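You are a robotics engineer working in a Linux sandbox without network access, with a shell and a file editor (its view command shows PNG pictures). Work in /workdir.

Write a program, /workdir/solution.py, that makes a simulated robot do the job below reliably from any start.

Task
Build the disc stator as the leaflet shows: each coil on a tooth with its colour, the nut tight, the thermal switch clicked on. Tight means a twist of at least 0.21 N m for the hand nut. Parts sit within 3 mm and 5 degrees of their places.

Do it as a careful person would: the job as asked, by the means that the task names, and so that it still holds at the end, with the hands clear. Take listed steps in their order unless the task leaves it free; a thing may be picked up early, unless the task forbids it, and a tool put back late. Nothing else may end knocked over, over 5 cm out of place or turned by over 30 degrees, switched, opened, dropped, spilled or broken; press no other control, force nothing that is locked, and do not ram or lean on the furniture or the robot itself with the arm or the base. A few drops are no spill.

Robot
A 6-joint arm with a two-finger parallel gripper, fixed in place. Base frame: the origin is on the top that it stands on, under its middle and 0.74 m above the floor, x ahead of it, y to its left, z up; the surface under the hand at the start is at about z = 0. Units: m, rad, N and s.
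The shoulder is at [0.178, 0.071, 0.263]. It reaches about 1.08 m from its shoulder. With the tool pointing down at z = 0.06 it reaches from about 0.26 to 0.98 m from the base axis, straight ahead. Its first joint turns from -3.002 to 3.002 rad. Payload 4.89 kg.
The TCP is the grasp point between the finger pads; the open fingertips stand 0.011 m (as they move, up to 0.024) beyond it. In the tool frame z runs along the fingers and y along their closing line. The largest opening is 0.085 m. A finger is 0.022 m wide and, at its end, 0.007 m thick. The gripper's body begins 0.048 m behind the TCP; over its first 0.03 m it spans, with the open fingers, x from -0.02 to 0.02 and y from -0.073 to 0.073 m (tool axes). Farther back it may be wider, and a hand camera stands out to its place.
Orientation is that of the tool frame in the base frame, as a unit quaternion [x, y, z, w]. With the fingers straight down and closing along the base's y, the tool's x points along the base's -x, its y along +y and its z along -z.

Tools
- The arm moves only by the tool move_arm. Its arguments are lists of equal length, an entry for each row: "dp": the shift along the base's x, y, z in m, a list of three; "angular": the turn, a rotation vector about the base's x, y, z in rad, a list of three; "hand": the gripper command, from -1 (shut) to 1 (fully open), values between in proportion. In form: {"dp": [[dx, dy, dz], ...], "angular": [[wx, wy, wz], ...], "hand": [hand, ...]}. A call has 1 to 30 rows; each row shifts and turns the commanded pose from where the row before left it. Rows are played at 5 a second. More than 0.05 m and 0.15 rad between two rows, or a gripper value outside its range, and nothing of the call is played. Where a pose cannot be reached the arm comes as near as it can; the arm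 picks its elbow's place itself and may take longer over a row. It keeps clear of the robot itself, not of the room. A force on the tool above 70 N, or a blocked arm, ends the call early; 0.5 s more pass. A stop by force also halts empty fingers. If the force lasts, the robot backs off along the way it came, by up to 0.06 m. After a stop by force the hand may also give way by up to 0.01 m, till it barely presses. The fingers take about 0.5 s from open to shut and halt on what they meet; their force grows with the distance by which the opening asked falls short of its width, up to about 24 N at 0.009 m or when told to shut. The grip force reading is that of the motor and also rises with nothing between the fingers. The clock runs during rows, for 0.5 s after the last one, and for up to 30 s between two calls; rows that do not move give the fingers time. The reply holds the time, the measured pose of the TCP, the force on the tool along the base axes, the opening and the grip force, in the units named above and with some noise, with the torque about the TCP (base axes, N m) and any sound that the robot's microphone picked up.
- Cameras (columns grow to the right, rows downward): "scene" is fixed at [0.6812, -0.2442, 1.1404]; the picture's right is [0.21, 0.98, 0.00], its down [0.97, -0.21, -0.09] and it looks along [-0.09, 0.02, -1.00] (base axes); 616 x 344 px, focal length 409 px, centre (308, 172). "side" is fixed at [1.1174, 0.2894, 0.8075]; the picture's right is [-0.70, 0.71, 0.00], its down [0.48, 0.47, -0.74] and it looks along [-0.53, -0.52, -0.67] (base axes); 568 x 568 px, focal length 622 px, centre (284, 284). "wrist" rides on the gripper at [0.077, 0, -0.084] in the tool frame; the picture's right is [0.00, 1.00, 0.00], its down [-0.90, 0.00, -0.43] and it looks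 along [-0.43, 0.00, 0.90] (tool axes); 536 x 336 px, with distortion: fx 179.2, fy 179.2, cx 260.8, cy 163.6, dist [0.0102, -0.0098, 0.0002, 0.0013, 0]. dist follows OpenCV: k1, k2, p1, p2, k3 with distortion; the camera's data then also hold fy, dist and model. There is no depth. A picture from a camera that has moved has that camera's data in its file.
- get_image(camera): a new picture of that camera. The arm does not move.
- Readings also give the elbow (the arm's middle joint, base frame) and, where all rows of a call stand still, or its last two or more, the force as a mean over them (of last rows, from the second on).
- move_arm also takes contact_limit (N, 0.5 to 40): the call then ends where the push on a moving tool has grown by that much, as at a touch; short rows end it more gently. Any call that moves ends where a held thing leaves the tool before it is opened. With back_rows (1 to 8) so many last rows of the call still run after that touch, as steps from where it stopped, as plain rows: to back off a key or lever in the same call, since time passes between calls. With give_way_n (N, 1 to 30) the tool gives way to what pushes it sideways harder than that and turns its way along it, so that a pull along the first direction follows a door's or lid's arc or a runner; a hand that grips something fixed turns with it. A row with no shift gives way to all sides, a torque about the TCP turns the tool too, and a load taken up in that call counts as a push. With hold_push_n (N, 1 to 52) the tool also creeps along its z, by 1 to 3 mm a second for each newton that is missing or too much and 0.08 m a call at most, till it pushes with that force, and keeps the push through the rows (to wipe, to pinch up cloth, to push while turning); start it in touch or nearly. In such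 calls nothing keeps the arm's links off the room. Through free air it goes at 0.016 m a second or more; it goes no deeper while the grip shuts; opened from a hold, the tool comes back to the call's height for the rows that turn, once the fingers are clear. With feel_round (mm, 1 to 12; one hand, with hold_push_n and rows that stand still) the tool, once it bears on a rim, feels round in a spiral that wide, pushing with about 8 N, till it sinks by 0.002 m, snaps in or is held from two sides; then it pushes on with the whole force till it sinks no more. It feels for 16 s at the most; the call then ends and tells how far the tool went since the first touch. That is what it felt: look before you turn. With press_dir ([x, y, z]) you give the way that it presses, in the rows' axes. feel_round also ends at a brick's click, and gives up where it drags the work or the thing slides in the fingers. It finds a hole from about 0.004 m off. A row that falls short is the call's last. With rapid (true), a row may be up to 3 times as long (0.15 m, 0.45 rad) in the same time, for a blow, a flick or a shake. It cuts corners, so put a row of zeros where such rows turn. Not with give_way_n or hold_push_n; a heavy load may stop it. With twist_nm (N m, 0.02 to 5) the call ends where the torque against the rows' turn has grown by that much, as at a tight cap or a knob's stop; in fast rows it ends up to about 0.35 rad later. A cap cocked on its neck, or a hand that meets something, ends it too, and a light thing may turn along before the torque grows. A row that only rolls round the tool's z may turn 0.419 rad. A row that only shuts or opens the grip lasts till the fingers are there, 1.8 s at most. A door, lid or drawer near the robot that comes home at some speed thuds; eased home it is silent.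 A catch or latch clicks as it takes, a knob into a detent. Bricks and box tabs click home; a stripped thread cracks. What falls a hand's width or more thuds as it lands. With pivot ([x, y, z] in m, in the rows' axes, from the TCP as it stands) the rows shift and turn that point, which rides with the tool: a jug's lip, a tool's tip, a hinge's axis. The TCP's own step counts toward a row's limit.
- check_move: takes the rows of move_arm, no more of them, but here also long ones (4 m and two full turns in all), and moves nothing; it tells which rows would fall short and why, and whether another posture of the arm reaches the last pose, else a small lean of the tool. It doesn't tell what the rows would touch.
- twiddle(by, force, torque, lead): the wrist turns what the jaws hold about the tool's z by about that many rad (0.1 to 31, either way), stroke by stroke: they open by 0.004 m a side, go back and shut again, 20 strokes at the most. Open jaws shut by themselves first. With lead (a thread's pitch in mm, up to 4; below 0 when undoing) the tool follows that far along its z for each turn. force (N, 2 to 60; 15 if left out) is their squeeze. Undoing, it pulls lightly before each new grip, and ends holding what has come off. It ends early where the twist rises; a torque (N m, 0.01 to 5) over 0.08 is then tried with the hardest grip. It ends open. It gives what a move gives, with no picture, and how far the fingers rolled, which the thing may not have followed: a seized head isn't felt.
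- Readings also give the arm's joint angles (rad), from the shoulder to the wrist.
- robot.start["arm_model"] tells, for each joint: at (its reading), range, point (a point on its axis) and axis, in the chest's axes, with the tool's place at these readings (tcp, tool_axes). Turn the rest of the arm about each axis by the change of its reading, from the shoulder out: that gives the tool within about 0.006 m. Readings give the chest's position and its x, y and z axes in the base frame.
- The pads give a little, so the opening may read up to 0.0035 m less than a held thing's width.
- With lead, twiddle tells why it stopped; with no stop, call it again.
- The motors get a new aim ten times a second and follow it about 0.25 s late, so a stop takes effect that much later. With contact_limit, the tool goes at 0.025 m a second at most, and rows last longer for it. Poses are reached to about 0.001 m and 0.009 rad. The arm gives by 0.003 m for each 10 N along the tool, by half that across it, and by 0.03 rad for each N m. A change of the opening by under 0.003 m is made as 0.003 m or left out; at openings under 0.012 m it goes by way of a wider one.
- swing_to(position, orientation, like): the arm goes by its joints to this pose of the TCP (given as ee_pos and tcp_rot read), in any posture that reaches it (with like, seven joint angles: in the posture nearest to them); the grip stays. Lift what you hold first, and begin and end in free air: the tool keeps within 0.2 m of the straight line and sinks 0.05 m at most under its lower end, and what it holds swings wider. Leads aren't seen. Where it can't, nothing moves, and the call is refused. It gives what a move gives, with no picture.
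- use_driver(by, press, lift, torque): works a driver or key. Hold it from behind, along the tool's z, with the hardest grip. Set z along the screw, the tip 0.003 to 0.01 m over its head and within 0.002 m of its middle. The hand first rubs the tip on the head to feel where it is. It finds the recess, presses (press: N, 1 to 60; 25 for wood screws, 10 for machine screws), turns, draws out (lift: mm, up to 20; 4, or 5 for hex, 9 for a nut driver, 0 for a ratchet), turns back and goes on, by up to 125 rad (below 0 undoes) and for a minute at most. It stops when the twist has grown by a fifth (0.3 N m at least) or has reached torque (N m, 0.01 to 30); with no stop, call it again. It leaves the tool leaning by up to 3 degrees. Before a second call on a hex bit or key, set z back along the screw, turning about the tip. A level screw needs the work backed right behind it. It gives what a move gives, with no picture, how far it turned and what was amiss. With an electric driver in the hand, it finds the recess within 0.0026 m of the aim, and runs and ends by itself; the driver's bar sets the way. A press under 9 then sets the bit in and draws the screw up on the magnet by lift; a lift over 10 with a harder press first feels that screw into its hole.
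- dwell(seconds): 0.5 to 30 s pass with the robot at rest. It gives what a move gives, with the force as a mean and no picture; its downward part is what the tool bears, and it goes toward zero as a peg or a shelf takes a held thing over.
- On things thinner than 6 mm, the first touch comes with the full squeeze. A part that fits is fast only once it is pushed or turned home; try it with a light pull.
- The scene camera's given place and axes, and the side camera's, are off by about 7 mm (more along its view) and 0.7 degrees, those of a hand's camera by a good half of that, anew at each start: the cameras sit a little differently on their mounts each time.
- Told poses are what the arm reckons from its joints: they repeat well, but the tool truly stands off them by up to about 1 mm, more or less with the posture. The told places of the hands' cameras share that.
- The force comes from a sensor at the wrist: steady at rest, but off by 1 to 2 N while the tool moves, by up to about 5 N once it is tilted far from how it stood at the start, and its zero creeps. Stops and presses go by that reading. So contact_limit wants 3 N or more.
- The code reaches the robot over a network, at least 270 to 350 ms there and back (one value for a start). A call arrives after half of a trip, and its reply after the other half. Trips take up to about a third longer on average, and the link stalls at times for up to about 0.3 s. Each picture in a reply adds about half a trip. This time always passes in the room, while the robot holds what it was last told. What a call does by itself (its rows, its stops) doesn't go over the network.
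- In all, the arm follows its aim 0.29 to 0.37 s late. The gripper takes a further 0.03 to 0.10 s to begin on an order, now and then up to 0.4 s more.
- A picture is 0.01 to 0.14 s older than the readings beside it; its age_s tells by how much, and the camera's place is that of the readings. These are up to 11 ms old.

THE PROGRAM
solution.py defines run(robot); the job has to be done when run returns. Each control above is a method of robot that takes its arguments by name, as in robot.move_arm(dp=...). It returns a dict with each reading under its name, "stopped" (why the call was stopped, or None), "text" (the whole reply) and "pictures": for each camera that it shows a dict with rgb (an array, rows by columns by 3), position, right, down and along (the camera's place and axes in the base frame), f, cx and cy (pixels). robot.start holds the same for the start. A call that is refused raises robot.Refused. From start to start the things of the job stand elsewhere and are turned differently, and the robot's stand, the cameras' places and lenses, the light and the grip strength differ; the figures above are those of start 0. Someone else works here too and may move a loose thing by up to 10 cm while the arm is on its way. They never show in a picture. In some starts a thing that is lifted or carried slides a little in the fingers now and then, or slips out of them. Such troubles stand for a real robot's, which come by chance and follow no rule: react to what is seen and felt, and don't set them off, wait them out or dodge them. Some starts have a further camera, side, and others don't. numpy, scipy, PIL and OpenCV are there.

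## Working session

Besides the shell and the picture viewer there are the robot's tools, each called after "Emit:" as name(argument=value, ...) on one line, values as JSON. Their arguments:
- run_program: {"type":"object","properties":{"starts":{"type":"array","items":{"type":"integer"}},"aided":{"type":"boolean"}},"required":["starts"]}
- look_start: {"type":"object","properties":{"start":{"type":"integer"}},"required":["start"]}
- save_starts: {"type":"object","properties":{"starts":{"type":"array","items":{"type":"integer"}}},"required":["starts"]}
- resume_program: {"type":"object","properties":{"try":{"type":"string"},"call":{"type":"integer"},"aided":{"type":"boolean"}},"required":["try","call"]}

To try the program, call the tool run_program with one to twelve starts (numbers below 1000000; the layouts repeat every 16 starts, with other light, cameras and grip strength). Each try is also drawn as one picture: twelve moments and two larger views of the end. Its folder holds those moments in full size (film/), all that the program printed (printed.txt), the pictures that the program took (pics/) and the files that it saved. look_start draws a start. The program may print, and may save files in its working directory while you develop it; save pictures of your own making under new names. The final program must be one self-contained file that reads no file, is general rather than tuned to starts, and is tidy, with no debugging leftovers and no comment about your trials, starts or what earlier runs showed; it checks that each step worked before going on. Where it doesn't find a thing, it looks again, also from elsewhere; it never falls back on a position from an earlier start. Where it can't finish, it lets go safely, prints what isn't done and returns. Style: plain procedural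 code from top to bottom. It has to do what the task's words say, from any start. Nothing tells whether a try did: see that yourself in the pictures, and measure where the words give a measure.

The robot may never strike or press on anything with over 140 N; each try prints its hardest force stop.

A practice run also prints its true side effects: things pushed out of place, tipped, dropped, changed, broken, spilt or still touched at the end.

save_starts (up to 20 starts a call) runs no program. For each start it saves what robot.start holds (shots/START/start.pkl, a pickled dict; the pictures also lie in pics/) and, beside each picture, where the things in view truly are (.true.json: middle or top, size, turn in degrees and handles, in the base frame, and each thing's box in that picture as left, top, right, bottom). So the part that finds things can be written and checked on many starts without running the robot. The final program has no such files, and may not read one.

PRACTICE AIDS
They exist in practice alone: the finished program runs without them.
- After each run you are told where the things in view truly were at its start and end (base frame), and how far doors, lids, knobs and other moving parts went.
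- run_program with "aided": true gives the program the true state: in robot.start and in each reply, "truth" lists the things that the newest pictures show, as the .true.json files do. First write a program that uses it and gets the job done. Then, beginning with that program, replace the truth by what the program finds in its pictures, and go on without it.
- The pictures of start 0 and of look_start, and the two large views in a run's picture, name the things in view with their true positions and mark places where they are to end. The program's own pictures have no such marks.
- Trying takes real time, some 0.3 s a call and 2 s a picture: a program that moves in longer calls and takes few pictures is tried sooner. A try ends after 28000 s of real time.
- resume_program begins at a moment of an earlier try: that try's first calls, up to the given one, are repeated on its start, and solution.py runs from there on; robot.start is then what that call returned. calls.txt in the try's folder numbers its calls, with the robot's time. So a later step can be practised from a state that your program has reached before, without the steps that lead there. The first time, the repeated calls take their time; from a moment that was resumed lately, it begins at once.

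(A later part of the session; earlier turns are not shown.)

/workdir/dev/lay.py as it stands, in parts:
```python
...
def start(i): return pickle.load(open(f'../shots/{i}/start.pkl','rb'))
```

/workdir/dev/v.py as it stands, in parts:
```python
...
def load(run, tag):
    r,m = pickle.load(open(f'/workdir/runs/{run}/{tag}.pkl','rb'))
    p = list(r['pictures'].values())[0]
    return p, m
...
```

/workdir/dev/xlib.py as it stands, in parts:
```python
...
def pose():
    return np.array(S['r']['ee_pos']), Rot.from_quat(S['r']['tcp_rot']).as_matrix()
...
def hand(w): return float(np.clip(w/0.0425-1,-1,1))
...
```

View /workdir/tmp/m.png

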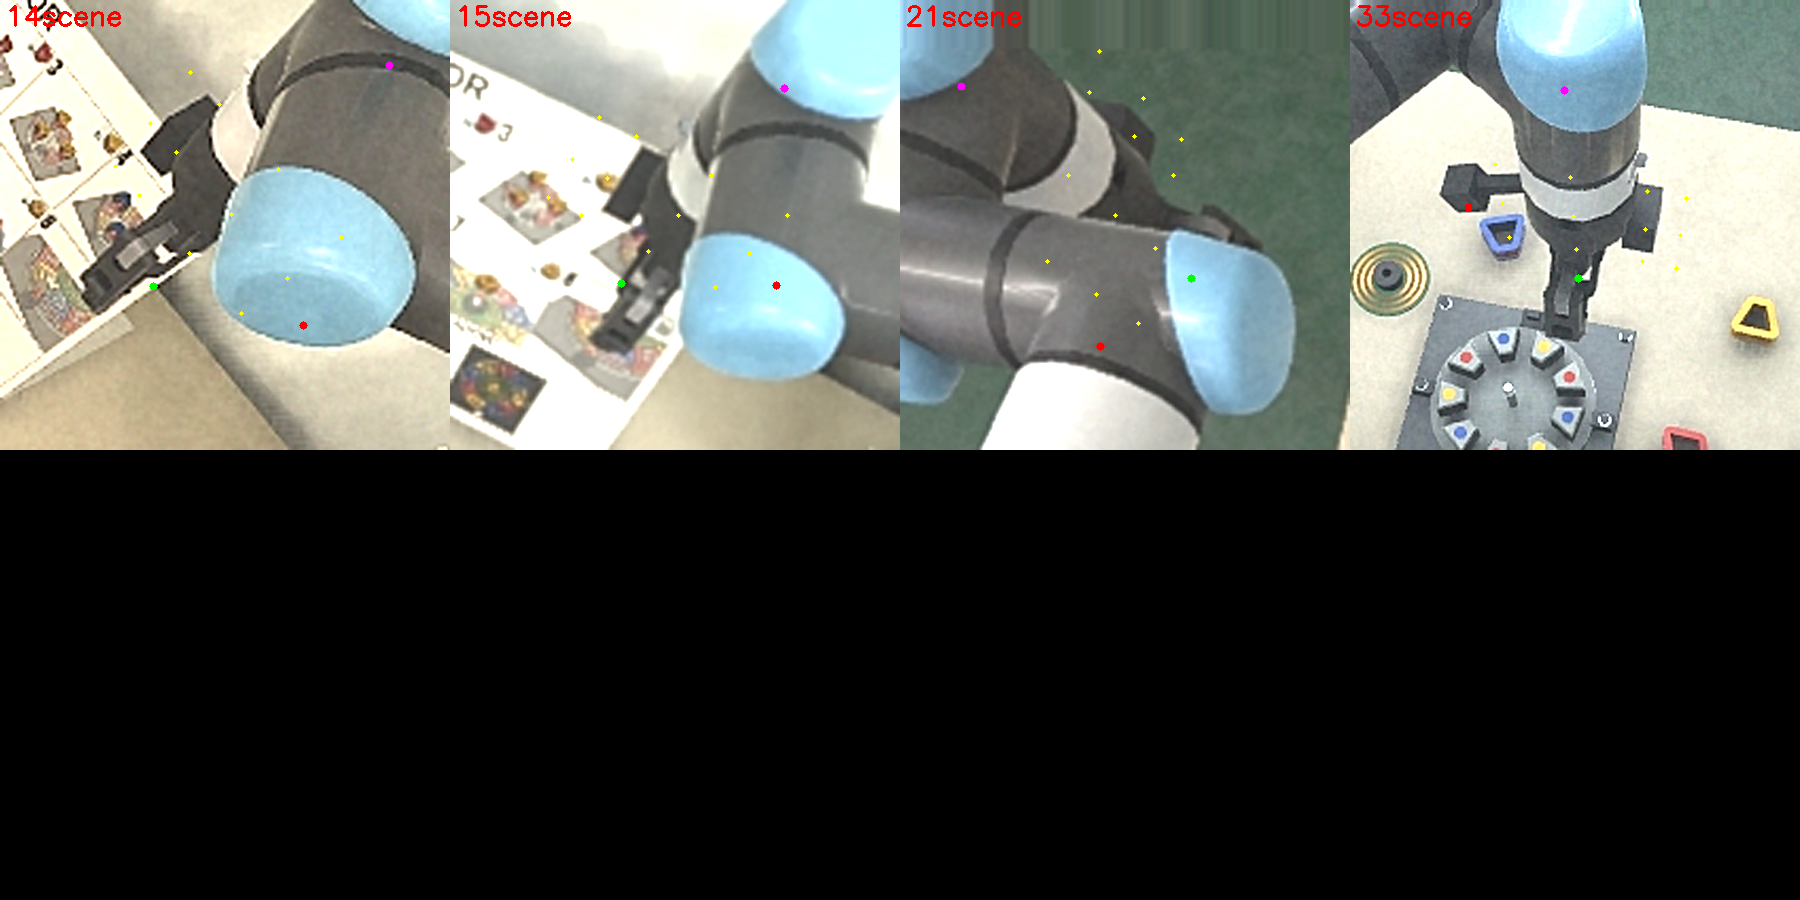

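```bash
mkdir -p /workdir/src; cd /workdir/src; cat > a_base.py <<'EOF'
"""Builds the disc stator: nine coils, the centre bush, the connection board, the hand nut, the thermal switch.

A pose is a pair (position, axes) in the base frame. A part's pose is that of its middle, with z up when fitted.
"""
from types import SimpleNamespace

import cv2
import numpy as np
from scipy.optimize import least_squares
from scipy.spatial.transform import Rotation

PI = np.pi
UP = np.array([0.0, 0.0, 1.0])
STILL = [0.0, 0.0, 0.0]

# The arm and its hand.
SHOULDER = np.array([0.06, 0.0, 0.263])
UPPER_ARM, FOREARM, SIDE_OFFSET, WRIST_LINK, HAND_LENGTH = 0.425, 0.392, 0.134, 0.1, 0.242
ROLL_LIMIT = 2.93
FULL_OPENING = 0.085
CAMERA_PLACE, CAMERA_TILT = np.array([0.0768, 0.0, -0.0845]), 0.4455
CLEAR_ROWS = 192

# The stator, in its own frame: x points from the stud to the switch holder.
PLATE_HALF, PLATE_TOP, SEAT, TOOTH_TOP, STUD_TOP = 0.105, 0.010, 0.022, 0.049, 0.076
COIL_RING, DOT_RING, DOT_RADIUS = 0.061, 0.0635, 0.0063
TAB_RING, TAB_TOP = 0.100, 0.032
TOOTH_ANGLES = (np.arange(9) + 0.5) * 2 * PI / 9
THREAD_PITCH, LEAST_TWIST, AIMED_TWIST = 0.0015, 0.21, 0.30

# The parts: their sizes, and their tints (log red/green, log blue/green) beside the table's.
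COILS = ("red coil", "yellow coil", "blue coil")
BUSH, BOARD, NUT, SWITCH = "centre bush", "connection board", "hand nut", "thermal switch"
SIZES = {**{coil: (0.044, 0.051, 0.024) for coil in COILS}, BUSH: (0.034, 0.034, 0.024),
         BOARD: (0.090, 0.090, 0.018), NUT: (0.032, 0.032, 0.016), SWITCH: (0.0206, 0.0146, 0.026)}
TINTS = {"red coil": (0.65, 0.05), "yellow coil": (0.13, -0.56), "blue coil": (-0.24, 0.49), BUSH: (-0.07, 0.10),
         BOARD: (-0.10, -0.20), NUT: (0.13, -0.52), SWITCH: (-0.04, 0.08)}

S = SimpleNamespace()


class Unfinished(Exception):
    """The job cannot be carried on."""


# ---------------------------------------------------------------- poses

def turn(vector):
    return cv2.Rodrigues(np.array(vector, float))[0]


def turn_between(axes_from, axes_to):
    return Rotation.from_matrix(axes_to @ axes_from.T).as_rotvec()


def heading(angle):
    return np.array([np.cos(angle), np.sin(angle), 0.0])


def bearing(vector):
    return np.arctan2(vector[1], vector[0])


def apart(a, b):
    """The distance between two points as seen from above."""
    return np.hypot(a[0] - b[0], a[1] - b[1])


def compose(a, b):
    return a[0] + a[1] @ b[0], a[1] @ b[1]


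def invert(pose):
    return -pose[1].T @ pose[0], pose[1].T


def shifted(pose, shift):
    return pose[0] + shift, pose[1]


def tool_axes(yaw, pitch=0.0):
    """Fingers down with the camera towards yaw; a positive pitch raises the camera's side."""
    return turn(yaw * UP) @ np.diag([1.0, -1.0, -1.0]) @ turn([0, pitch, 0])


# ---------------------------------------------------------------- the arm's posture

def posture_of(pose):
    """Swing of the base, reach and height of the forearm's end, and the three angles of the wrist."""
    side, along = pose[1][:, 0], pose[1][:, 2]
    wrist = pose[0] - HAND_LENGTH * along - SHOULDER
    swing = bearing(wrist) - np.arcsin(SIDE_OFFSET / max(np.hypot(*wrist[:2]), SIDE_OFFSET))
    ahead, left = heading(swing), heading(swing + PI / 2)
    link = np.cross(along, left)
    link /= np.linalg.norm(link)
    end = wrist - WRIST_LINK * link
    return np.array([swing, end @ ahead, end[2], np.arctan2(-link[2], link @ ahead), np.arccos(along @ left),
                     np.arctan2(np.cross(side, link) @ along, -link @ side)])


def pose_of(posture):
    swing, reach, height, dip, lean, roll = posture
    link = turn(swing * UP) @ turn([0, dip, 0])
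    wrist = SHOULDER + turn(swing * UP) @ [reach, SIDE_OFFSET, height] + WRIST_LINK * link[:, 0]
    axes = link @ turn([PI / 2 - lean, 0, 0]) @ np.diag([-1.0, 1.0, -1.0]) @ turn(roll * UP)
    return wrist + HAND_LENGTH * axes[:, 2], axes


def reach_to_spare(posture):
    """How far the posture is from the arm's limits; below zero it is out of reach."""
    stretch = np.hypot(posture[1], posture[2])
    return min(stretch - 0.16, 0.805 - stretch, posture[1] - 0.08, 0.2 * (ROLL_LIMIT - abs(posture[5])))


def tip_length(opening):
    """How far the fingertips stand beyond the TCP."""
    return 0.024 - 0.057 + np.sqrt(0.057 ** 2 - (opening / 2 - 0.0063) ** 2)


# ---------------------------------------------------------------- pictures

def project(picture, points):
    x, y, z = ((points - picture.position) @ picture.axes).T
    z = np.maximum(z, 1e-3)
    x, y = np.clip(x / z, -2, 2), np.clip(y / z, -2, 2)
    k1, k2, p1, p2, k3 = picture.dist
    r2 = x * x + y * y
    gain = 1 + r2 * (k1 + r2 * (k2 + r2 * k3))
    u = x * gain + 2 * p1 * x * y + p2 * (r2 + 2 * x * x)
    v = y * gain + 2 * p2 * x * y + p1 * (r2 + 2 * y * y)
    return np.stack([u.T, v.T], -1) * picture.focal + picture.centre


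def remounted(picture, mount):
    """The picture with its camera shifted and turned a little on its mount."""
    position, axes = compose((picture.position, picture.axes), (mount[:3], turn(mount[3:])))
    return SimpleNamespace(**{**vars(picture), "position": position, "axes": axes})


def read_picture(shot, camera):
    axes = Rotation.from_matrix(np.column_stack([shot["right"], shot["down"], shot["along"]])).as_matrix()
    rgb = np.asarray(shot["rgb"], np.float32)
    return SimpleNamespace(rgb=rgb, position=np.array(shot["position"], float), axes=axes,
                           focal=np.array([shot["f"], shot.get("fy", shot["f"])]),
                           centre=np.array([shot["cx"], shot["cy"]]), dist=shot.get("dist", np.zeros(5)),
                           rows=CLEAR_ROWS if camera == "wrist" else len(rgb))


def sample(image, pixels):
    pixels = np.asarray(pixels, np.float32)
    grid = pixels if pixels.ndim == 3 else pixels[None]
    values = cv2.remap(image, grid, None, cv2.INTER_CUBIC, borderMode=cv2.BORDER_REPLICATE)
    return values if pixels.ndim == 3 else values[0]


def in_view(picture, pixels):
    """Which pixels lie in the part of the picture that the fingers never hide."""
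    u, v = pixels[..., 0], pixels[..., 1]
    return (u > 2) & (u < picture.rgb.shape[1] - 3) & (v > 2) & (v < picture.rows - 3)


def square(half, step):
    """Points of a level square grid round the origin."""
    line = np.arange(-round(half / step), round(half / step) + 1) * step
    x, y = np.meshgrid(line, line)
    return np.stack([x, y, np.zeros_like(x)], -1)


def tint(rgb):
    logs = np.log(np.maximum(rgb, 0) + 4)
    return np.stack([logs[..., 0] - logs[..., 1], logs[..., 2] - logs[..., 1]], -1)


# ---------------------------------------------------------------- finding the stator

def dot_places(centre, yaw):
    return np.array([[centre[0], centre[1], TOOTH_TOP] + DOT_RING * heading(yaw + angle) for angle in TOOTH_ANGLES])


def spot_stator(picture):
    """Score, centre and phase of the best ring of nine coloured dots on grey."""
    step = 0.0025
    points = square(0.85, step) + [0.35, -0.2, TOOTH_TOP]
    pixels = project(picture, points)
    rgb = sample(picture.rgb, pixels)
    patch = square(0.08, step)
    disc = (np.linalg.norm(patch, axis=2) < 0.08).astype(np.float32)
    around = cv2.blur(rgb, (41, 41))
    colour = rgb / (around + 4)
    colour = np.linalg.norm(colour - colour.mean(2, keepdims=True), axis=2) * in_view(picture, pixels)
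    colour = np.minimum(colour, 0.5).astype(np.float32)
    best = (-1.0, None, None)
    for phase in np.arange(10) * 2 * PI / 90:
        gaps = np.linalg.norm(patch[:, :, None, :2] - dot_places(STILL, phase)[:, :2], axis=3).min(2)
        template = np.exp(-(gaps / DOT_RADIUS) ** 4)
        template = ((template - (template * disc).sum() / disc.sum()) * disc).astype(np.float32)
        mean = cv2.filter2D(colour, -1, disc / disc.sum())
        spread = np.sqrt(np.maximum(cv2.filter2D(colour ** 2, -1, disc / disc.sum()) - mean ** 2, 0) + 0.02 ** 2)
        score = cv2.filter2D(colour, -1, template) / (spread * np.linalg.norm(template) * np.sqrt(disc.sum()))
        row, column = np.unravel_index(score.argmax(), score.shape)
        if score[row, column] > best[0]:
            best = (score[row, column], points[row, column] * [1, 1, 0], phase)
    return best
EOF
cd ../dev; cat > t1.py <<'EOF'
import sys,pickle,time; sys.path.insert(0,'../src')
from a_base import *
np.set_printoptions(precision=3,suppress=True)
for i in range(36):
    s=pickle.load(open(f'../shots/{i}/start.pkl','rb')); t=time.time(); out=[]
    for c in ('wrist','scene','side'):
        if c in s['pictures']:
            sc,ce,ph=spot_stator(read_picture(s['pictures'][c],c)); out.append(f'{c} {sc:.2f} {ce[:2]} {np.degrees(ph):.0f}')
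    print(i,*out,round(time.time()-t,1),sep=' | ')
EOF
python3 t1.py
```

```text
0 | wrist 0.84 [ 0.472 -0.24 ] 12 | scene 0.84 [ 0.472 -0.22 ] 8 | side 0.86 [ 0.46  -0.238] 8 | 2.3
1 | wrist 0.80 [ 0.522 -0.235] 12 | scene 0.84 [ 0.527 -0.25 ] 12 | side 0.85 [ 0.517 -0.243] 12 | 2.2
2 | wrist 0.83 [ 0.517 -0.278] 8 | scene 0.89 [ 0.522 -0.278] 8 | side 0.84 [ 0.522 -0.297] 12 | 2.1
3 | wrist 0.82 [ 0.515 -0.285] 12 | scene 0.81 [ 0.515 -0.288] 8 | side 0.83 [ 0.52  -0.302] 12 | 2.1
4 | wrist 0.83 [ 0.312 -0.64 ] 4 | scene 0.85 [ 0.305 -0.637] 4 | side 0.90 [ 0.305 -0.645] 4 | 2.1
5 | wrist 0.87 [ 0.42  -0.288] 12 | scene 0.84 [ 0.435 -0.285] 12 | side 0.84 [ 0.412 -0.285] 8 | 2.0
6 | wrist 0.66 [ 0.465 -0.235] 12 | scene 0.83 [ 0.475 -0.233] 12 | side 0.84 [ 0.47 -0.24] 12 | 2.0
7 | wrist 0.88 [ 0.172 -0.497] 4 | scene 0.70 [ 0.152 -0.502] 4 | side 0.85 [ 0.17  -0.497] 4 | 2.0
8 | wrist 0.48 [ 0.525 -0.28 ] 12 | scene 0.87 [ 0.53  -0.283] 12 | side 0.83 [ 0.517 -0.29 ] 12 | 2.1
9 | wrist 0.84 [ 0.52 -0.29] 8 | scene 0.85 [ 0.515 -0.288] 8 | side 0.83 [ 0.52 -0.3 ] 12 | 2.1
10 | wrist 0.73 [ 0.57  -0.283] 8 | scene 0.81 [ 0.58  -0.292] 12 | side 0.84 [ 0.557 -0.29 ] 8 | 2.1
11 | wrist 0.83 [ 0.472 -0.285] 12 | scene 0.88 [ 0.465 -0.255] 8 | side 0.81 [ 0.47  -0.288] 8 | 2.1
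12 | wrist 0.84 [ 0.52  -0.288] 8 | scene 0.87 [ 0.517 -0.278] 8 | side 0.81 [ 0.522 -0.292] 12 | 2.0
13 | wrist 0.84 [ 0.13  -0.535] 4 | scene 0.77 [ 0.13  -0.502] 4 | side 0.84 [ 0.117 -0.528] 4 | 2.0
14 | wrist 0.51 [ 0.672 -0.233] 8 | scene 0.80 [ 0.693 -0.245] 8 | side 0.85 [ 0.675 -0.238] 12 | 2.1
15 | wrist 0.58 [ 0.47  -0.295] 8 | scene 0.84 [ 0.46  -0.288] 8 | side 0.84 [ 0.472 -0.28 ] 12 | 2.0
16 | wrist 0.84 [ 0.465 -0.238] 8 | scene 0.74 [ 0.48 -0.23] 8 | side 0.83 [ 0.462 -0.247] 12 | 2.1
17 | wrist 0.86 [ 0.525 -0.238] 12 | scene 0.87 [ 0.517 -0.225] 8 | side 0.83 [ 0.51 -0.24] 8 | 2.0
18 | wrist 0.85 [ 0.52  -0.283] 8 | scene 0.85 [ 0.53  -0.285] 12 | side 0.83 [ 0.512 -0.295] 12 | 2.0
19 | wrist 0.47 [ 0.52 -0.28] 12 | scene 0.85 [ 0.522 -0.285] 12 | side 0.83 [ 0.522 -0.292] 12 | 2.0
20 | wrist 0.88 [ 0.31  -0.643] 4 | scene 0.86 [ 0.3   -0.643] 4 | side 0.88 [ 0.31  -0.647] 4 | 2.0
21 | wrist 0.46 [ 0.41  -0.295] 12 | scene 0.86 [ 0.425 -0.275] 12 | side 0.85 [ 0.405 -0.275] 8 | 2.0
22 | wrist 0.82 [ 0.467 -0.235] 8 | scene 0.68 [ 0.475 -0.218] 8 | side 0.82 [ 0.457 -0.245] 8 | 2.0
23 | wrist 0.91 [ 0.167 -0.495] 4 | scene 0.88 [ 0.165 -0.5  ] 4 | side 0.83 [ 0.145 -0.5  ] 4 | 2.0
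24 | wrist 0.86 [ 0.515 -0.288] 12 | scene 0.87 [ 0.527 -0.297] 12 | side 0.84 [ 0.53  -0.285] 12 | 2.0
25 | wrist 0.44 [ 0.517 -0.292] 8 | scene 0.86 [ 0.522 -0.292] 8 | side 0.85 [ 0.52  -0.292] 12 | 2.1
26 | wrist 0.80 [ 0.568 -0.275] 12 | scene 0.84 [ 0.578 -0.295] 12 | side 0.82 [ 0.55  -0.288] 8 | 2.0
27 | wrist 0.82 [ 0.467 -0.288] 8 | scene 0.85 [ 0.477 -0.288] 12 | side 0.82 [ 0.47  -0.285] 12 | 2.0
28 | wrist 0.83 [ 0.517 -0.29 ] 8 | scene 0.86 [ 0.507 -0.27 ] 12 | side 0.83 [ 0.525 -0.278] 8 | 2.1
29 | wrist 0.85 [ 0.132 -0.525] 4 | scene 0.86 [ 0.135 -0.525] 4 | side 0.89 [ 0.135 -0.532] 4 | 2.1
30 | wrist 0.72 [ 0.67  -0.228] 12 | scene 0.83 [ 0.67  -0.235] 8 | side 0.84 [ 0.662 -0.233] 8 | 2.1
31 | wrist 0.78 [ 0.47  -0.275] 12 | scene 0.83 [ 0.465 -0.285] 12 | side 0.85 [ 0.465 -0.288] 12 | 2.1
32 | wrist 0.83 [ 0.472 -0.238] 12 | scene 0.87 [ 0.475 -0.243] 12 | side 0.80 [ 0.465 -0.243] 12 | 2.1
33 | wrist 0.86 [ 0.522 -0.235] 12 | scene 0.85 [ 0.522 -0.225] 12 | side 0.85 [ 0.522 -0.23 ] 8 | 2.1
34 | wrist 0.50 [ 0.517 -0.283] 12 | scene 0.86 [ 0.53  -0.285] 12 | side 0.83 [ 0.507 -0.29 ] 12 | 2.0
35 | wrist 0.87 [ 0.517 -0.283] 12 | scene 0.85 [ 0.525 -0.297] 8 | side 0.84 [ 0.51 -0.29] 8 | 2.1
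```

```bash
cd /workdir/src; python3 - <<'EOF'
s=open('a_base.py').read()
i=s.index('# ---------------------------------------------------------------- finding the stator')
s=s[:i].rstrip()+'\n'
s=s.replace('''class Unfinished(Exception):
    """The job cannot be carried on."""
''','''class Setback(Exception):
    """A step went wrong and may be tried again."""


class Unfinished(Exception):
    """The job cannot be carried on."""
''')
s=s.replace('''# The stator, in''','''# What stands round the work: the robot's raised plate and its post, and the leaflets behind the stator.
STAND_MIDDLE, STAND_HALF = np.array([0.005, -0.03, 0.05]), np.array([0.145, 0.2, 0.05])
POST = (-0.09, -0.16, 0.065, 1.0)
LEAFLET_GAP, LEAFLET_SLOPE, LEAFLET_TOP, WALL_GAP = 0.205, np.radians(58), 0.265, 0.43
CLUTTER_TOP = 0.03

# The stator, in''')
open('a_base.py','w').write(s)
EOF
cat > b_move.py <<'EOF'


# ---------------------------------------------------------------- keeping clear

def hand_balls(opening):
    """Balls that cover the hand, in the tool frame: x, y, z, radius and the room wanted round each."""
    y, tip = opening / 2, tip_length(opening)
    finger = [(x, y + 0.004, tip - z, 0.005, 0.003) for x in (-0.006, 0.006) for z in (0.005, 0.016, 0.028)]
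    finger += [(0, y + 0.016, tip - 0.052, 0.016, 0.008), (0, 0.022 + 0.7 * y, -0.06, 0.022, 0.012)]
    body = [(0, 0, -0.088, 0.04, 0.015), (0, 0, -0.13, 0.042, 0.015), (0, 0, -0.19, 0.045, 0.02),
            (-0.042, 0, -0.08, 0.024, 0.012), (-0.042, 0, -0.105, 0.024, 0.012), (0.082, 0, -0.097, 0.021, 0.015)]
    return np.array(finger + [(x, -y, *rest) for x, y, *rest in finger] + body)


def arm_balls(pose, posture):
    """Balls that cover the wrist and the forearm, in the base frame."""
    swing, reach, height = posture[:3]
    stretch = np.hypot(reach, height)
    bend = np.arccos(np.clip((stretch ** 2 + UPPER_ARM ** 2 - FOREARM ** 2) / (2 * stretch * UPPER_ARM), -1, 1))
    rise = np.arctan2(height, reach) + bend
    elbow = SHOULDER + UPPER_ARM * (np.cos(rise) * heading(swing) + np.sin(rise) * UP)
    end = SHOULDER + reach * heading(swing) + height * UP
    points = [pose[0] - HAND_LENGTH * pose[1][:, 2], end + SIDE_OFFSET * heading(swing + PI / 2), end,
              0.75 * end + 0.25 * elbow, 0.5 * end + 0.5 * elbow]
    return np.array([(*point, 0.06, 0.03) for point in points])


def box_distance(points, half):
    beyond = np.abs(points) - half
    return np.linalg.norm(np.maximum(beyond, 0), axis=-1) + np.minimum(beyond.max(-1), 0)


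def pillar_distance(points, pillars):
    """Distance to the nearest of some upright cylinders, each given as x, y, radius and top."""
    pillars = np.array(pillars)
    radial = np.linalg.norm(points[:, None, :2] - pillars[:, :2], axis=2)
    return box_distance(np.stack([radial, np.abs(points[:, 2:]) + 0 * radial], -1), pillars[:, 2:]).min(1)


def room_at(points, ignore=None):
    """Distance from points to all that stands on the table; ignore is a loose part or the stator."""
    local = (points - S.stator[0]) @ S.stator[1]
    leaflet = (local[:, 0] + LEAFLET_GAP) * np.sin(LEAFLET_SLOPE) + local[:, 2] * np.cos(LEAFLET_SLOPE)
    distances = [np.maximum(leaflet, local[:, 2] - LEAFLET_TOP), local[:, 0] + WALL_GAP,
                 box_distance(points - STAND_MIDDLE, STAND_HALF)]
    pillars = [POST] + [(*part.pose[0][:2], spread_of(part.kind), 2 * part.pose[0][2])
                        for part in S.loose if part is not ignore]
    if ignore is not S.stator:
        distances.append(box_distance(local, [PLATE_HALF, PLATE_HALF, PLATE_TOP]))
        pillars += [(*S.stator[0][:2], radius, top) for radius, top in ((0.112, TAB_TOP), (0.09, 0.05), (0.016, 0.081))]
    return np.min(distances + [pillar_distance(points, pillars)], axis=0)


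def spread_of(kind):
    """The radius of a part as seen from above."""
    return 0.031 if kind in COILS else 0.016 if kind == SWITCH else SIZES[kind][0] / 2


def strain(pose, opening, ignore=None, floor=0.0, load=None):
    """Zero for an easy pose, about one for each place where it comes to touch, infinite out of reach."""
    posture = posture_of(pose)
    spare = reach_to_spare(posture)
    if spare < 0:
        return np.inf
    balls = hand_balls(opening) if load is None else np.vstack([hand_balls(opening), load])
    balls[:, :3] = pose[0] + balls[:, :3] @ pose[1].T
    balls = np.vstack([balls, arm_balls(pose, posture)])
    room = np.minimum(room_at(balls[:, :3], ignore), balls[:, 2] - floor) - balls[:, 3]
    return (np.maximum(1 - room / balls[:, 4], 0) ** 2).sum() + 0.1 * max(1 - spare / 0.03, 0) ** 2


def load_balls():
    """Balls round the foot of the held part, in the tool frame."""
    if S.held is None:
        return None
    position, axes = S.held.pose
    radius, depth = spread_of(S.held.kind), SIZES[S.held.kind][2] / 2
    foot = position - depth * here()[1][2]
    level = here()[1].T
    return np.array([(*(foot + level @ (radius * heading(a))), 0.0, 0.008) for a in np.arange(8) * PI / 4])


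# ---------------------------------------------------------------- moving

def here():
    return np.array(S.now["ee_pos"]), Rotation.from_quat(S.now["tcp_rot"]).as_matrix()


def note(reply):
    """Keeps the readings of a reply, and notices when the held part has left the fingers."""
    S.now = reply
    if S.held is not None and reply["opening"] < S.held.width - 0.008:
        kind, S.held = S.held.kind, None
        raise Setback(f"the {kind} slipped out of the fingers")
    return reply


def play(shifts, turns, **options):
    """Plays rows with the present grip; returns why they ended early, or None."""
    command = float(np.clip(2 * S.opening / FULL_OPENING - 1, -1, 1))
    for first in range(0, len(shifts), 30):
        rows = slice(first, first + 30)
        reply = note(S.robot.move_arm(dp=np.array(shifts[rows]).tolist(), angular=np.array(turns[rows]).tolist(),
                                      hand=[command] * len(shifts[rows]), **options))
        if reply["stopped"] or "out of reach" in reply["text"]:
            return reply["stopped"] or "out of reach"
    return None


def rows_through(poses, step=0.048, angle=0.145):
    shifts, turns = [], []
    for a, b in zip([here()] + poses, poses):
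        shift, rotation = b[0] - a[0], turn_between(a[1], b[1])
        count = int(max(np.linalg.norm(shift) / step, np.linalg.norm(rotation) / angle)) + 1
        shifts += [shift / count] * count
        turns += [rotation / count] * count
    return shifts, turns


def glide(*poses):
    trouble = play(*rows_through(list(poses)))
    if trouble:
        raise Setback(f"the arm stopped on its way: {trouble}")


def settle(pose):
    """Moves straight to a pose close by and takes out what error is left."""
    for _ in range(2):
        if np.linalg.norm(here()[0] - pose[0]) > 0.0006 or np.linalg.norm(turn_between(here()[1], pose[1])) > 0.01:
            glide(pose)


def feel_to(pose, force=6):
    """Moves slowly straight to a pose; true if it met something on the way."""
    return play(*rows_through([pose], step=0.004), contact_limit=force) is not None


def set_opening(opening):
    S.opening = opening
    play([STILL], [STILL])


def route(goal):
    """The lowest clear way to a pose: straight up, round the base, and straight down."""
    start = here()
    first, last = posture_of(start), posture_of(goal)
    count = int(max(np.abs(last - first) / [0.07, 0.04, 1, 0.1, 0.1, 0.1])) + 1
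    line = [pose_of(first + (last - first) * share) for share in np.linspace(0, 1, count + 1)]
    slope = np.linspace(start[0][2], goal[0][2], count + 1)
    opening, load, options = max(S.now["opening"], S.opening), load_balls(), []
    for height in np.arange(slope.min(), 0.46, 0.015):
        way = [(np.array([*p[:2], max(z, height)]), axes) for (p, axes), z in zip(line, slope)]
        worst = max(strain(pose, opening, floor=CLUTTER_TOP, load=load) for pose in way)
        options.append((min(worst, 1e6) + 0.5 * height, way))
        if worst < 0.15:
            break
    return min(options, key=lambda option: option[0])[1] + [goal] if options else line


def travel(goal):
    glide(*route(goal))


def within_reach(*poses):
    """Asks the robot whether it can travel to the first pose and go on straight through the others."""
    way = route(poses[0])
    shifts, turns = rows_through(way[:-1:len(way) // 16 + 1] + way[-2:] + list(poses[1:]), step=2.0, angle=2.0)
    return not S.robot.check_move(dp=np.array(shifts).tolist(), angular=np.array(turns).tolist(),
                                  hand=[1.0] * len(shifts))["would fall short"]


def effort(pose):
    """A small cost for the way from the present pose."""
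    return 0.01 * np.abs(posture_of(pose) - posture_of(here()))[[0, 3, 4, 5]].sum()


# ---------------------------------------------------------------- looking

def take_picture(camera="wrist"):
    picture = read_picture(S.robot.get_image(camera=camera)["pictures"][camera], camera)
    return remounted(picture, S.mount) if camera == "wrist" else picture


def viewpoint(target, distance, yaw, pitch):
    """The tool pose that shows the target a little above the middle of the wrist picture."""
    axes, angle = tool_axes(yaw, pitch), 0.2 - CAMERA_TILT
    return target - axes @ (CAMERA_PLACE + distance * np.array([np.sin(angle), 0, np.cos(angle)])), axes


def look_at(target, distance, yaw=None, pitch=0.0):
    """Takes a wrist picture of a point, from an easy pose as near to the given yaw and pitch as may be."""
    options = []
    for heading_tried in (yaw or 0.0) + np.arange(16) * PI / 8:
        for pitch_tried in pitch + np.array([0, -0.25, 0.25, 0.5]):
            pose = viewpoint(target, distance, heading_tried, pitch_tried)
            wish = effort(pose) if yaw is None else 0.5 * (1 - np.cos(heading_tried - yaw))
            cost = strain(pose, FULL_OPENING, floor=CLUTTER_TOP) + wish + 0.2 * abs(pitch_tried - pitch)
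            options.append((cost, pose))
    for cost, pose in sorted(options, key=lambda option: option[0])[:8]:
        if cost < np.inf and within_reach(pose):
            travel(pose)
            break
    return take_picture()
EOF
cat > c_stator.py <<'EOF'


# ---------------------------------------------------------------- the stator

def on_stator(x, y, z):
    return S.stator[0] + S.stator[1] @ [x, y, z]


def dot_places(centre, yaw):
    return np.array([[centre[0], centre[1], TOOTH_TOP] + DOT_RING * heading(yaw + angle) for angle in TOOTH_ANGLES])


def spot_stator(picture):
    """Score and pose of the best ring of nine coloured dots; the holder lies in the gap that faces a plate's edge."""
    step = 0.0025
    points = square(0.9, step) + [0.3, -0.1, TOOTH_TOP]
    pixels = project(picture, points)
    rgb = sample(picture.rgb, pixels)
    colour = rgb / (np.abs(cv2.blur(rgb, (41, 41))) + 4)
    colour = np.linalg.norm(colour - colour.mean(2, keepdims=True), axis=2) * in_view(picture, pixels)
    colour = np.minimum(colour, 0.5)
    patch = square(0.08, step)
    disc = np.float32(np.linalg.norm(patch, axis=2) < 0.08)
    mean, mean_square = (cv2.filter2D(image, -1, disc / disc.sum()) for image in (colour, colour ** 2))
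    spread = np.sqrt(np.maximum(mean_square - mean ** 2, 0) + 0.02 ** 2) * np.sqrt(disc.sum())
    rings = []
    for phase in np.arange(10) * 2 * PI / 90:
        gaps = np.linalg.norm(patch[:, :, None, :2] - dot_places(STILL, phase)[:, :2], axis=3).min(2)
        template = np.exp(-(gaps / DOT_RADIUS) ** 4)
        template = np.float32((template - (template * disc).sum() / disc.sum()) * disc)
        scores = cv2.filter2D(colour, -1, template / np.linalg.norm(template)) / spread
        rings.append((scores.max(), points.reshape(-1, 3)[scores.argmax()] * [1, 1, 0], phase))
    score, centre, phase = max(rings, key=lambda ring: ring[0])

    def plate_contrast(yaw):
        rim = np.vstack([np.linspace([1, -1, 0], [1, 1, 0], 21) @ turn((yaw + k * PI / 2) * UP).T for k in range(4)])
        inside, outside = (sample(picture.rgb, project(picture, centre + PLATE_TOP * UP + half * rim))[:, 1]
                           for half in (PLATE_HALF - 0.008, PLATE_HALF + 0.008))
        return np.mean((outside - inside) / (np.abs(outside + inside) + 8))

    return score, (centre, turn(max(phase + np.arange(9) * 2 * PI / 9, key=plate_contrast) * UP))


def dot_pixel(picture, place):
    """Where the middle of the coloured dot near a place shows in the picture, or None."""
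    patch = square(0.011, 0.0005)
    for _ in range(4):
        pixels = project(picture, place + patch)
        colour = np.ptp(sample(picture.rgb, pixels), axis=2)
        low, high = np.percentile(colour, [25, 92])
        if high - low < 10 or not in_view(picture, pixels).all():
            return None
        weight = np.clip(2 * (colour - low) / (high - low) - 0.5, 0, 1) * (np.linalg.norm(patch, axis=2) < 0.011)
        place = place + np.average(patch.reshape(-1, 3), axis=0, weights=weight.ravel())
    radius = 0.0005 * np.sqrt(weight.sum() / PI)
    return project(picture, place) if abs(radius - DOT_RADIUS) < 0.0015 else None


def calibrate(pictures):
    """Fits the stator's pose and the wrist camera's mount to the dots; returns the share of dots that agree."""
    guess = np.array([*S.stator[0][:2], bearing(S.stator[1][:, 0]), 0, 0, 0, 0, 0, 0])

    def misses(values):
        shown = np.array([project(remounted(picture, values[3:]), dot_places(values, values[2]))
                          for picture in pictures])
        return np.concatenate([np.nan_to_num(shown - found).ravel(), values[3:] / 0.03])

    for _ in range(3):
        found = np.full((len(pictures), 9, 2), np.nan)
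        for view, picture in enumerate(pictures):
            for tooth, place in enumerate(dot_places(guess, guess[2])):
                pixel = dot_pixel(remounted(picture, guess[3:]), place)
                if pixel is not None:
                    found[view, tooth] = pixel
        guess = least_squares(misses, guess, loss="soft_l1", f_scale=0.5).x
    S.stator, S.mount = (np.array([*guess[:2], 0]), turn(guess[2] * UP)), guess[3:]
    errors = np.linalg.norm(misses(guess)[:-6].reshape(found.shape), axis=2)
    return np.mean((errors < 1) & ~np.isnan(found[..., 0]))


def tints_at(pictures, points):
    """The median tint of each group of points, over the pictures that show them."""
    tints = []
    for picture in pictures:
        pixels = project(picture, points)
        tints.append(np.where(in_view(picture, pixels)[..., None], tint(sample(picture.rgb, pixels)), np.nan))
    return np.nanmedian(np.concatenate(tints, axis=1), axis=1)


def find_stator():
    """Finds the stator, sets the wrist camera right on its dots, and reads the colour of each tooth."""
    for attempt in range(6):
        S.mount = np.zeros(6)
        score, pose = max((spot_stator(take_picture(camera)) for camera in ("scene", "wrist")), key=lambda s: s[0])
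        if score < 0.55:
            posture = posture_of((np.array([*here()[0][:2], 0.42]), here()[1]))
            glide(pose_of(posture), pose_of(posture + [0.3 * (attempt + 1) * (-1) ** attempt, 0, 0, 0, 0, 0]))
            continue
        S.stator = pose
        score, pose = spot_stator(look_at(on_stator(0, 0, TOOTH_TOP), 0.3))
        if score < 0.55:
            continue
        S.stator = pose
        outwards = bearing(pose[0] - SHOULDER)
        pictures = [look_at(on_stator(0, 0, TOOTH_TOP), distance, outwards + yaw, pitch) for distance, yaw, pitch in
                    ((0.26, 1.0, 0.0), (0.17, 1.8, 0.1), (0.2, 2.6, -0.15), (0.16, 3.4, 0.2), (0.24, 4.2, 0.3),
                     (0.18, 5.0, 0.0))]
        if calibrate(pictures) < 0.6:
            continue
        pictures = [remounted(picture, S.mount) for picture in pictures]
        ring = np.array([[on_stator(*0.17 * heading(angle)) for angle in np.linspace(-2, 2, 60)]])
        S.table_tint = tints_at(pictures, ring)[0]
        dots = dot_places(S.stator[0], bearing(S.stator[1][:, 0]))[:, None] + square(0.002, 0.002).reshape(-1, 3)
        S.colours = [max(COILS, key=lambda coil: np.dot(dot, TINTS[coil]) / np.linalg.norm(TINTS[coil]))
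                     for dot in tints_at(pictures, dots) - S.table_tint]
        if all(S.colours.count(coil) == 3 for coil in COILS):
            return
    raise Unfinished("the stator was not found")
EOF
cat > z_gather.py <<'EOF'


import pickle, time
def run(robot):
    np.set_printoptions(precision=4,suppress=True)
    S.robot, S.now, S.held, S.loose, S.opening = robot, robot.start, None, [], FULL_OPENING
    log=[]; orig=robot.get_image
    def gi(**k):
        r=orig(**k); log.append((S.tag,r)); return r
    robot.get_image=gi; S.tag='cal'
    t=time.time(); find_stator(); print(S.stator[0],np.degrees(bearing(S.stator[1][:,0])),S.mount,S.table_tint,[c[0] for c in S.colours],time.time()-t,S.now['clock'])
    S.tag='survey'
    for x,y in ((0.12,0),(0.12,0.3),(-0.1,0.3),(-0.14,0),(-0.1,-0.3),(0.12,-0.3)):
        look_at(on_stator(x,y,0),0.36); print(x,y,S.now['ee_pos'],S.now['joint angles'])
    T={}
    for tag,r in log:
        for t in r.get('truth',[]): T[t['name'],tuple(t['centre'])]=t
    S.tag='close'
    for k,t in T.items():
        if t['name'] in (BUSH,BOARD,NUT,SWITCH) or (t['name'] in COILS and int(t['centre'][0]*1000)%3==0):
            look_at(np.array(t['centre']),0.17)
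    pickle.dump(dict(log=log,stator=S.stator,mount=S.mount,tint=S.table_tint),open('log.pkl','wb'))
    print(S.now['clock'])
EOF
cat a_base.py b_move.py c_stator.py z_gather.py > ../solution.py
```

```text
(no output)
```

Emit:
run_program(starts=[0,4], aided=true)

```text
start 0: the program crashed; ended at 2 s after 3 calls; force stops 0; side effects: none; picture: runs/011_start0/film.png
truly, at the start (base frame, m): red coil middle [0.402, -0.39, 0.012], turned 166.0 degrees; yellow coil middle [0.771, -0.341, 0.012], turned -168.0 degrees; blue coil middle [0.888, -0.392, 0.012], turned -116.0 degrees; red coil middle [0.628, -0.085, 0.012], turned 12.0 degrees; yellow coil middle [0.753, -0.058, 0.012], turned 89.0 degrees; blue coil middle [0.252, -0.207, 0.012], turned -111.0 degrees; red coil middle [0.849, -0.226, 0.012], turned -36.0 degrees; yellow coil middle [0.515, -0.026, 0.012], turned 21.0 degrees; blue coil middle [0.296, -0.385, 0.012], turned -3.0 degrees; centre bush middle [0.667, -0.296, 0.012], turned 52.0 degrees; connection board middle [0.165, -0.376, 0.009], turned 15.0 degrees; hand nut middle [0.297, -0.123, 0.008], turned -142.0 degrees; thermal switch middle [0.756, -0.273, 0.008], turned -2.0 degrees; leaflet middle [0.484, -0.557, 0.133], turned -179.0 degrees
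truly, at the end (base frame, m): red coil middle [0.402, -0.39, 0.012], turned 166.0 degrees; yellow coil middle [0.771, -0.341, 0.012], turned -168.0 degrees; blue coil middle [0.888, -0.392, 0.012], turned -116.0 degrees; red coil middle [0.628, -0.085, 0.012], turned 12.0 degrees; yellow coil middle [0.753, -0.058, 0.012], turned 89.0 degrees; blue coil middle [0.252, -0.207, 0.012], turned -111.0 degrees; red coil middle [0.849, -0.226, 0.012], turned -36.0 degrees; yellow coil middle [0.515, -0.026, 0.012], turned 21.0 degrees; blue coil middle [0.296, -0.385, 0.012], turned -3.0 degrees; centre bush middle [0.667, -0.296, 0.012], turned 52.0 degrees; connection board middle [0.165, -0.376, 0.009], turned 15.0 degrees; hand nut middle [0.297, -0.123, 0.008], turned -142.0 degrees; thermal switch middle [0.756, -0.273, 0.008], turned -2.0 degrees; leaflet middle [0.484, -0.557, 0.133], turned -179.0 degrees
Traceback (most recent call last):
  File "solution.py", line 513, in run
    t=time.time(); find_stator(); print(S.stator[0],np.degrees(bearing(S.stator[1][:,0])),S.mount,S.table_tint,[c[0] for c in S.colours],time.time()-t,S.now['clock'])
                   ~~~~~~~~~~~^^
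  File "solution.py", line 484, in find_stator
    score, pose = spot_stator(look_at(on_stator(0, 0, TOOTH_TOP), 0.3))
                              ~~~~~~~^^^^^^^^^^^^^^^^^^^^^^^^^^^^^^^^^
  File "solution.py", line 381, in look_at
    if cost < np.inf and within_reach(pose):
                         ~~~~~~~~~~~~^^^^^^
  File "solution.py", line 349, in within_reach
    return not S.robot.check_move(dp=np.array(shifts).tolist(), angular=np.array(turns).tolist(),
               ~~~~~~~~~~~~~~~~~~~~~~~~~~~~~~~~~~~~~~~~~~~~~~~~~~~~~~~~~~~~~~~~~~~~~~~~~~~~~~~~~~
KeyError: 'would fall short'

start 4: the program crashed; ended at 2 s after 3 calls; force stops 0; side effects: none; picture: runs/011_start4/film.png
truly, at the start (base frame, m): red coil middle [0.139, -0.457, 0.012], turned 41.0 degrees; yellow coil middle [0.371, -0.9, 0.012], turned 80.0 degrees; blue coil middle [0.152, -0.67, 0.012], turned -25.0 degrees; red coil middle [0.425, -0.765, 0.012], turned -177.0 degrees; yellow coil middle [0.468, -0.937, 0.012], turned 2.0 degrees; blue coil middle [0.285, -0.378, 0.012], turned -63.0 degrees; red coil middle [0.543, -0.754, 0.012], turned -127.0 degrees; yellow coil middle [0.025, -0.438, 0.012], turned 52.0 degrees; blue coil middle [0.344, -0.441, 0.012], turned 3.0 degrees; centre bush middle [0.68, -0.613, 0.012], turned 137.0 degrees; connection board middle [0.08, -0.52, 0.009], turned 136.0 degrees; hand nut middle [0.258, -0.474, 0.008], turned 98.0 degrees; thermal switch middle [0.263, -0.804, 0.008], turned 165.0 degrees
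truly, at the end (base frame, m): red coil middle [0.139, -0.457, 0.012], turned 41.0 degrees; yellow coil middle [0.371, -0.9, 0.012], turned 80.0 degrees; blue coil middle [0.152, -0.67, 0.012], turned -25.0 degrees; red coil middle [0.425, -0.765, 0.012], turned -177.0 degrees; yellow coil middle [0.468, -0.937, 0.012], turned 2.0 degrees; blue coil middle [0.285, -0.378, 0.012], turned -63.0 degrees; red coil middle [0.543, -0.754, 0.012], turned -127.0 degrees; yellow coil middle [0.025, -0.438, 0.012], turned 52.0 degrees; blue coil middle [0.344, -0.441, 0.012], turned 3.0 degrees; centre bush middle [0.68, -0.613, 0.012], turned 137.0 degrees; connection board middle [0.08, -0.52, 0.009], turned 136.0 degrees; hand nut middle [0.258, -0.474, 0.008], turned 98.0 degrees; thermal switch middle [0.263, -0.804, 0.008], turned 165.0 degrees
Traceback (most recent call last):
  File "solution.py", line 513, in run
    t=time.time(); find_stator(); print(S.stator[0],np.degrees(bearing(S.stator[1][:,0])),S.mount,S.table_tint,[c[0] for c in S.colours],time.time()-t,S.now['clock'])
                   ~~~~~~~~~~~^^
  File "solution.py", line 484, in find_stator
    score, pose = spot_stator(look_at(on_stator(0, 0, TOOTH_TOP), 0.3))
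                              ~~~~~~~^^^^^^^^^^^^^^^^^^^^^^^^^^^^^^^^^
  File "solution.py", line 381, in look_at
    if cost < np.inf and within_reach(pose):
                         ~~~~~~~~~~~~^^^^^^
  File "solution.py", line 349, in within_reach
    return not S.robot.check_move(dp=np.array(shifts).tolist(), angular=np.array(turns).tolist(),
               ~~~~~~~~~~~~~~~~~~~~~~~~~~~~~~~~~~~~~~~~~~~~~~~~~~~~~~~~~~~~~~~~~~~~~~~~~~~~~~~~~~
KeyError: 'would fall short'
```

```bash
cd /workdir/src; sed -i 's/hand=\[1.0\] \* len(shifts))\["would fall short"\]/hand=[1.0] * len(shifts)).get("would fall short")/' b_move.py; cat a_base.py b_move.py c_stator.py z_gather.py > ../solution.py
```

```text
(no output)
```

Emit:
run_program(starts=[4], aided=true)

```text
start 4: the program ran to its end; ended at 94 s after 64 calls; force stops 0; side effects: none; picture: runs/012_start4/film.png
truly, at the start (base frame, m): red coil middle [0.139, -0.457, 0.012], turned 41.0 degrees; yellow coil middle [0.371, -0.9, 0.012], turned 80.0 degrees; blue coil middle [0.152, -0.67, 0.012], turned -25.0 degrees; red coil middle [0.425, -0.765, 0.012], turned -177.0 degrees; yellow coil middle [0.468, -0.937, 0.012], turned 2.0 degrees; blue coil middle [0.285, -0.378, 0.012], turned -63.0 degrees; red coil middle [0.543, -0.754, 0.012], turned -127.0 degrees; yellow coil middle [0.025, -0.438, 0.012], turned 52.0 degrees; blue coil middle [0.344, -0.441, 0.012], turned 3.0 degrees; centre bush middle [0.68, -0.613, 0.012], turned 137.0 degrees; connection board middle [0.08, -0.52, 0.009], turned 136.0 degrees; hand nut middle [0.258, -0.474, 0.008], turned 98.0 degrees; thermal switch middle [0.263, -0.804, 0.008], turned 165.0 degrees
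truly, at the end (base frame, m): red coil middle [0.139, -0.457, 0.012], turned 41.0 degrees; yellow coil middle [0.371, -0.9, 0.012], turned 80.0 degrees; blue coil middle [0.152, -0.67, 0.012], turned -25.0 degrees; red coil middle [0.425, -0.765, 0.012], turned -177.0 degrees; yellow coil middle [0.468, -0.937, 0.012], turned 2.0 degrees; blue coil middle [0.285, -0.378, 0.012], turned -63.0 degrees; red coil middle [0.543, -0.754, 0.012], turned -127.0 degrees; yellow coil middle [0.025, -0.438, 0.012], turned 52.0 degrees; blue coil middle [0.344, -0.441, 0.012], turned 3.0 degrees; centre bush middle [0.68, -0.613, 0.012], turned 137.0 degrees; connection board middle [0.08, -0.52, 0.009], turned 136.0 degrees; hand nut middle [0.258, -0.474, 0.008], turned 98.0 degrees; thermal switch middle [0.263, -0.804, 0.008], turned 165.0 degrees; leaflet middle [0.021, -0.772, 0.133], turned 131.0 degrees
[ 0.3075 -0.6399  0.    ] 45.61627419729765 [-0.0001  0.0006 -0.0016  0.0016 -0.0008  0.0011] [ 0.0728 -0.1681] ['b', 'r', 'y', 'b', 'r', 'y', 'b', 'r', 'y'] 12.867672681808472 34.7
0.12 0 [0.3836, -0.5614, 0.2646] [-1.257, 0.414, 0.0, 1.536, 1.948, 1.571, -2.044]
0.12 0.3 [0.2163, -0.3056, 0.2594] [-1.342, -0.349, 0.0, 2.405, 2.194, 1.784, -2.143]
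-0.1 0.3 [0.0737, -0.523, 0.2591] [-1.693, 0.201, 0.0, 1.843, 1.976, 1.806, -1.29]
-0.14 0 [0.1999, -0.7354, 0.2649] [-1.562, 0.649, 0.0, 1.166, 1.812, 1.574, -1.173]
-0.1 -0.3 [0.424, -0.8516, 0.2536] [-1.321, 1.04, 0.0, 0.571, 1.861, 1.538, -0.134]
0.12 -0.3 [0.5514, -0.7097, 0.2538] [-1.145, 0.829, 0.0, 0.96, 2.025, 1.487, -0.353]
93.3
```

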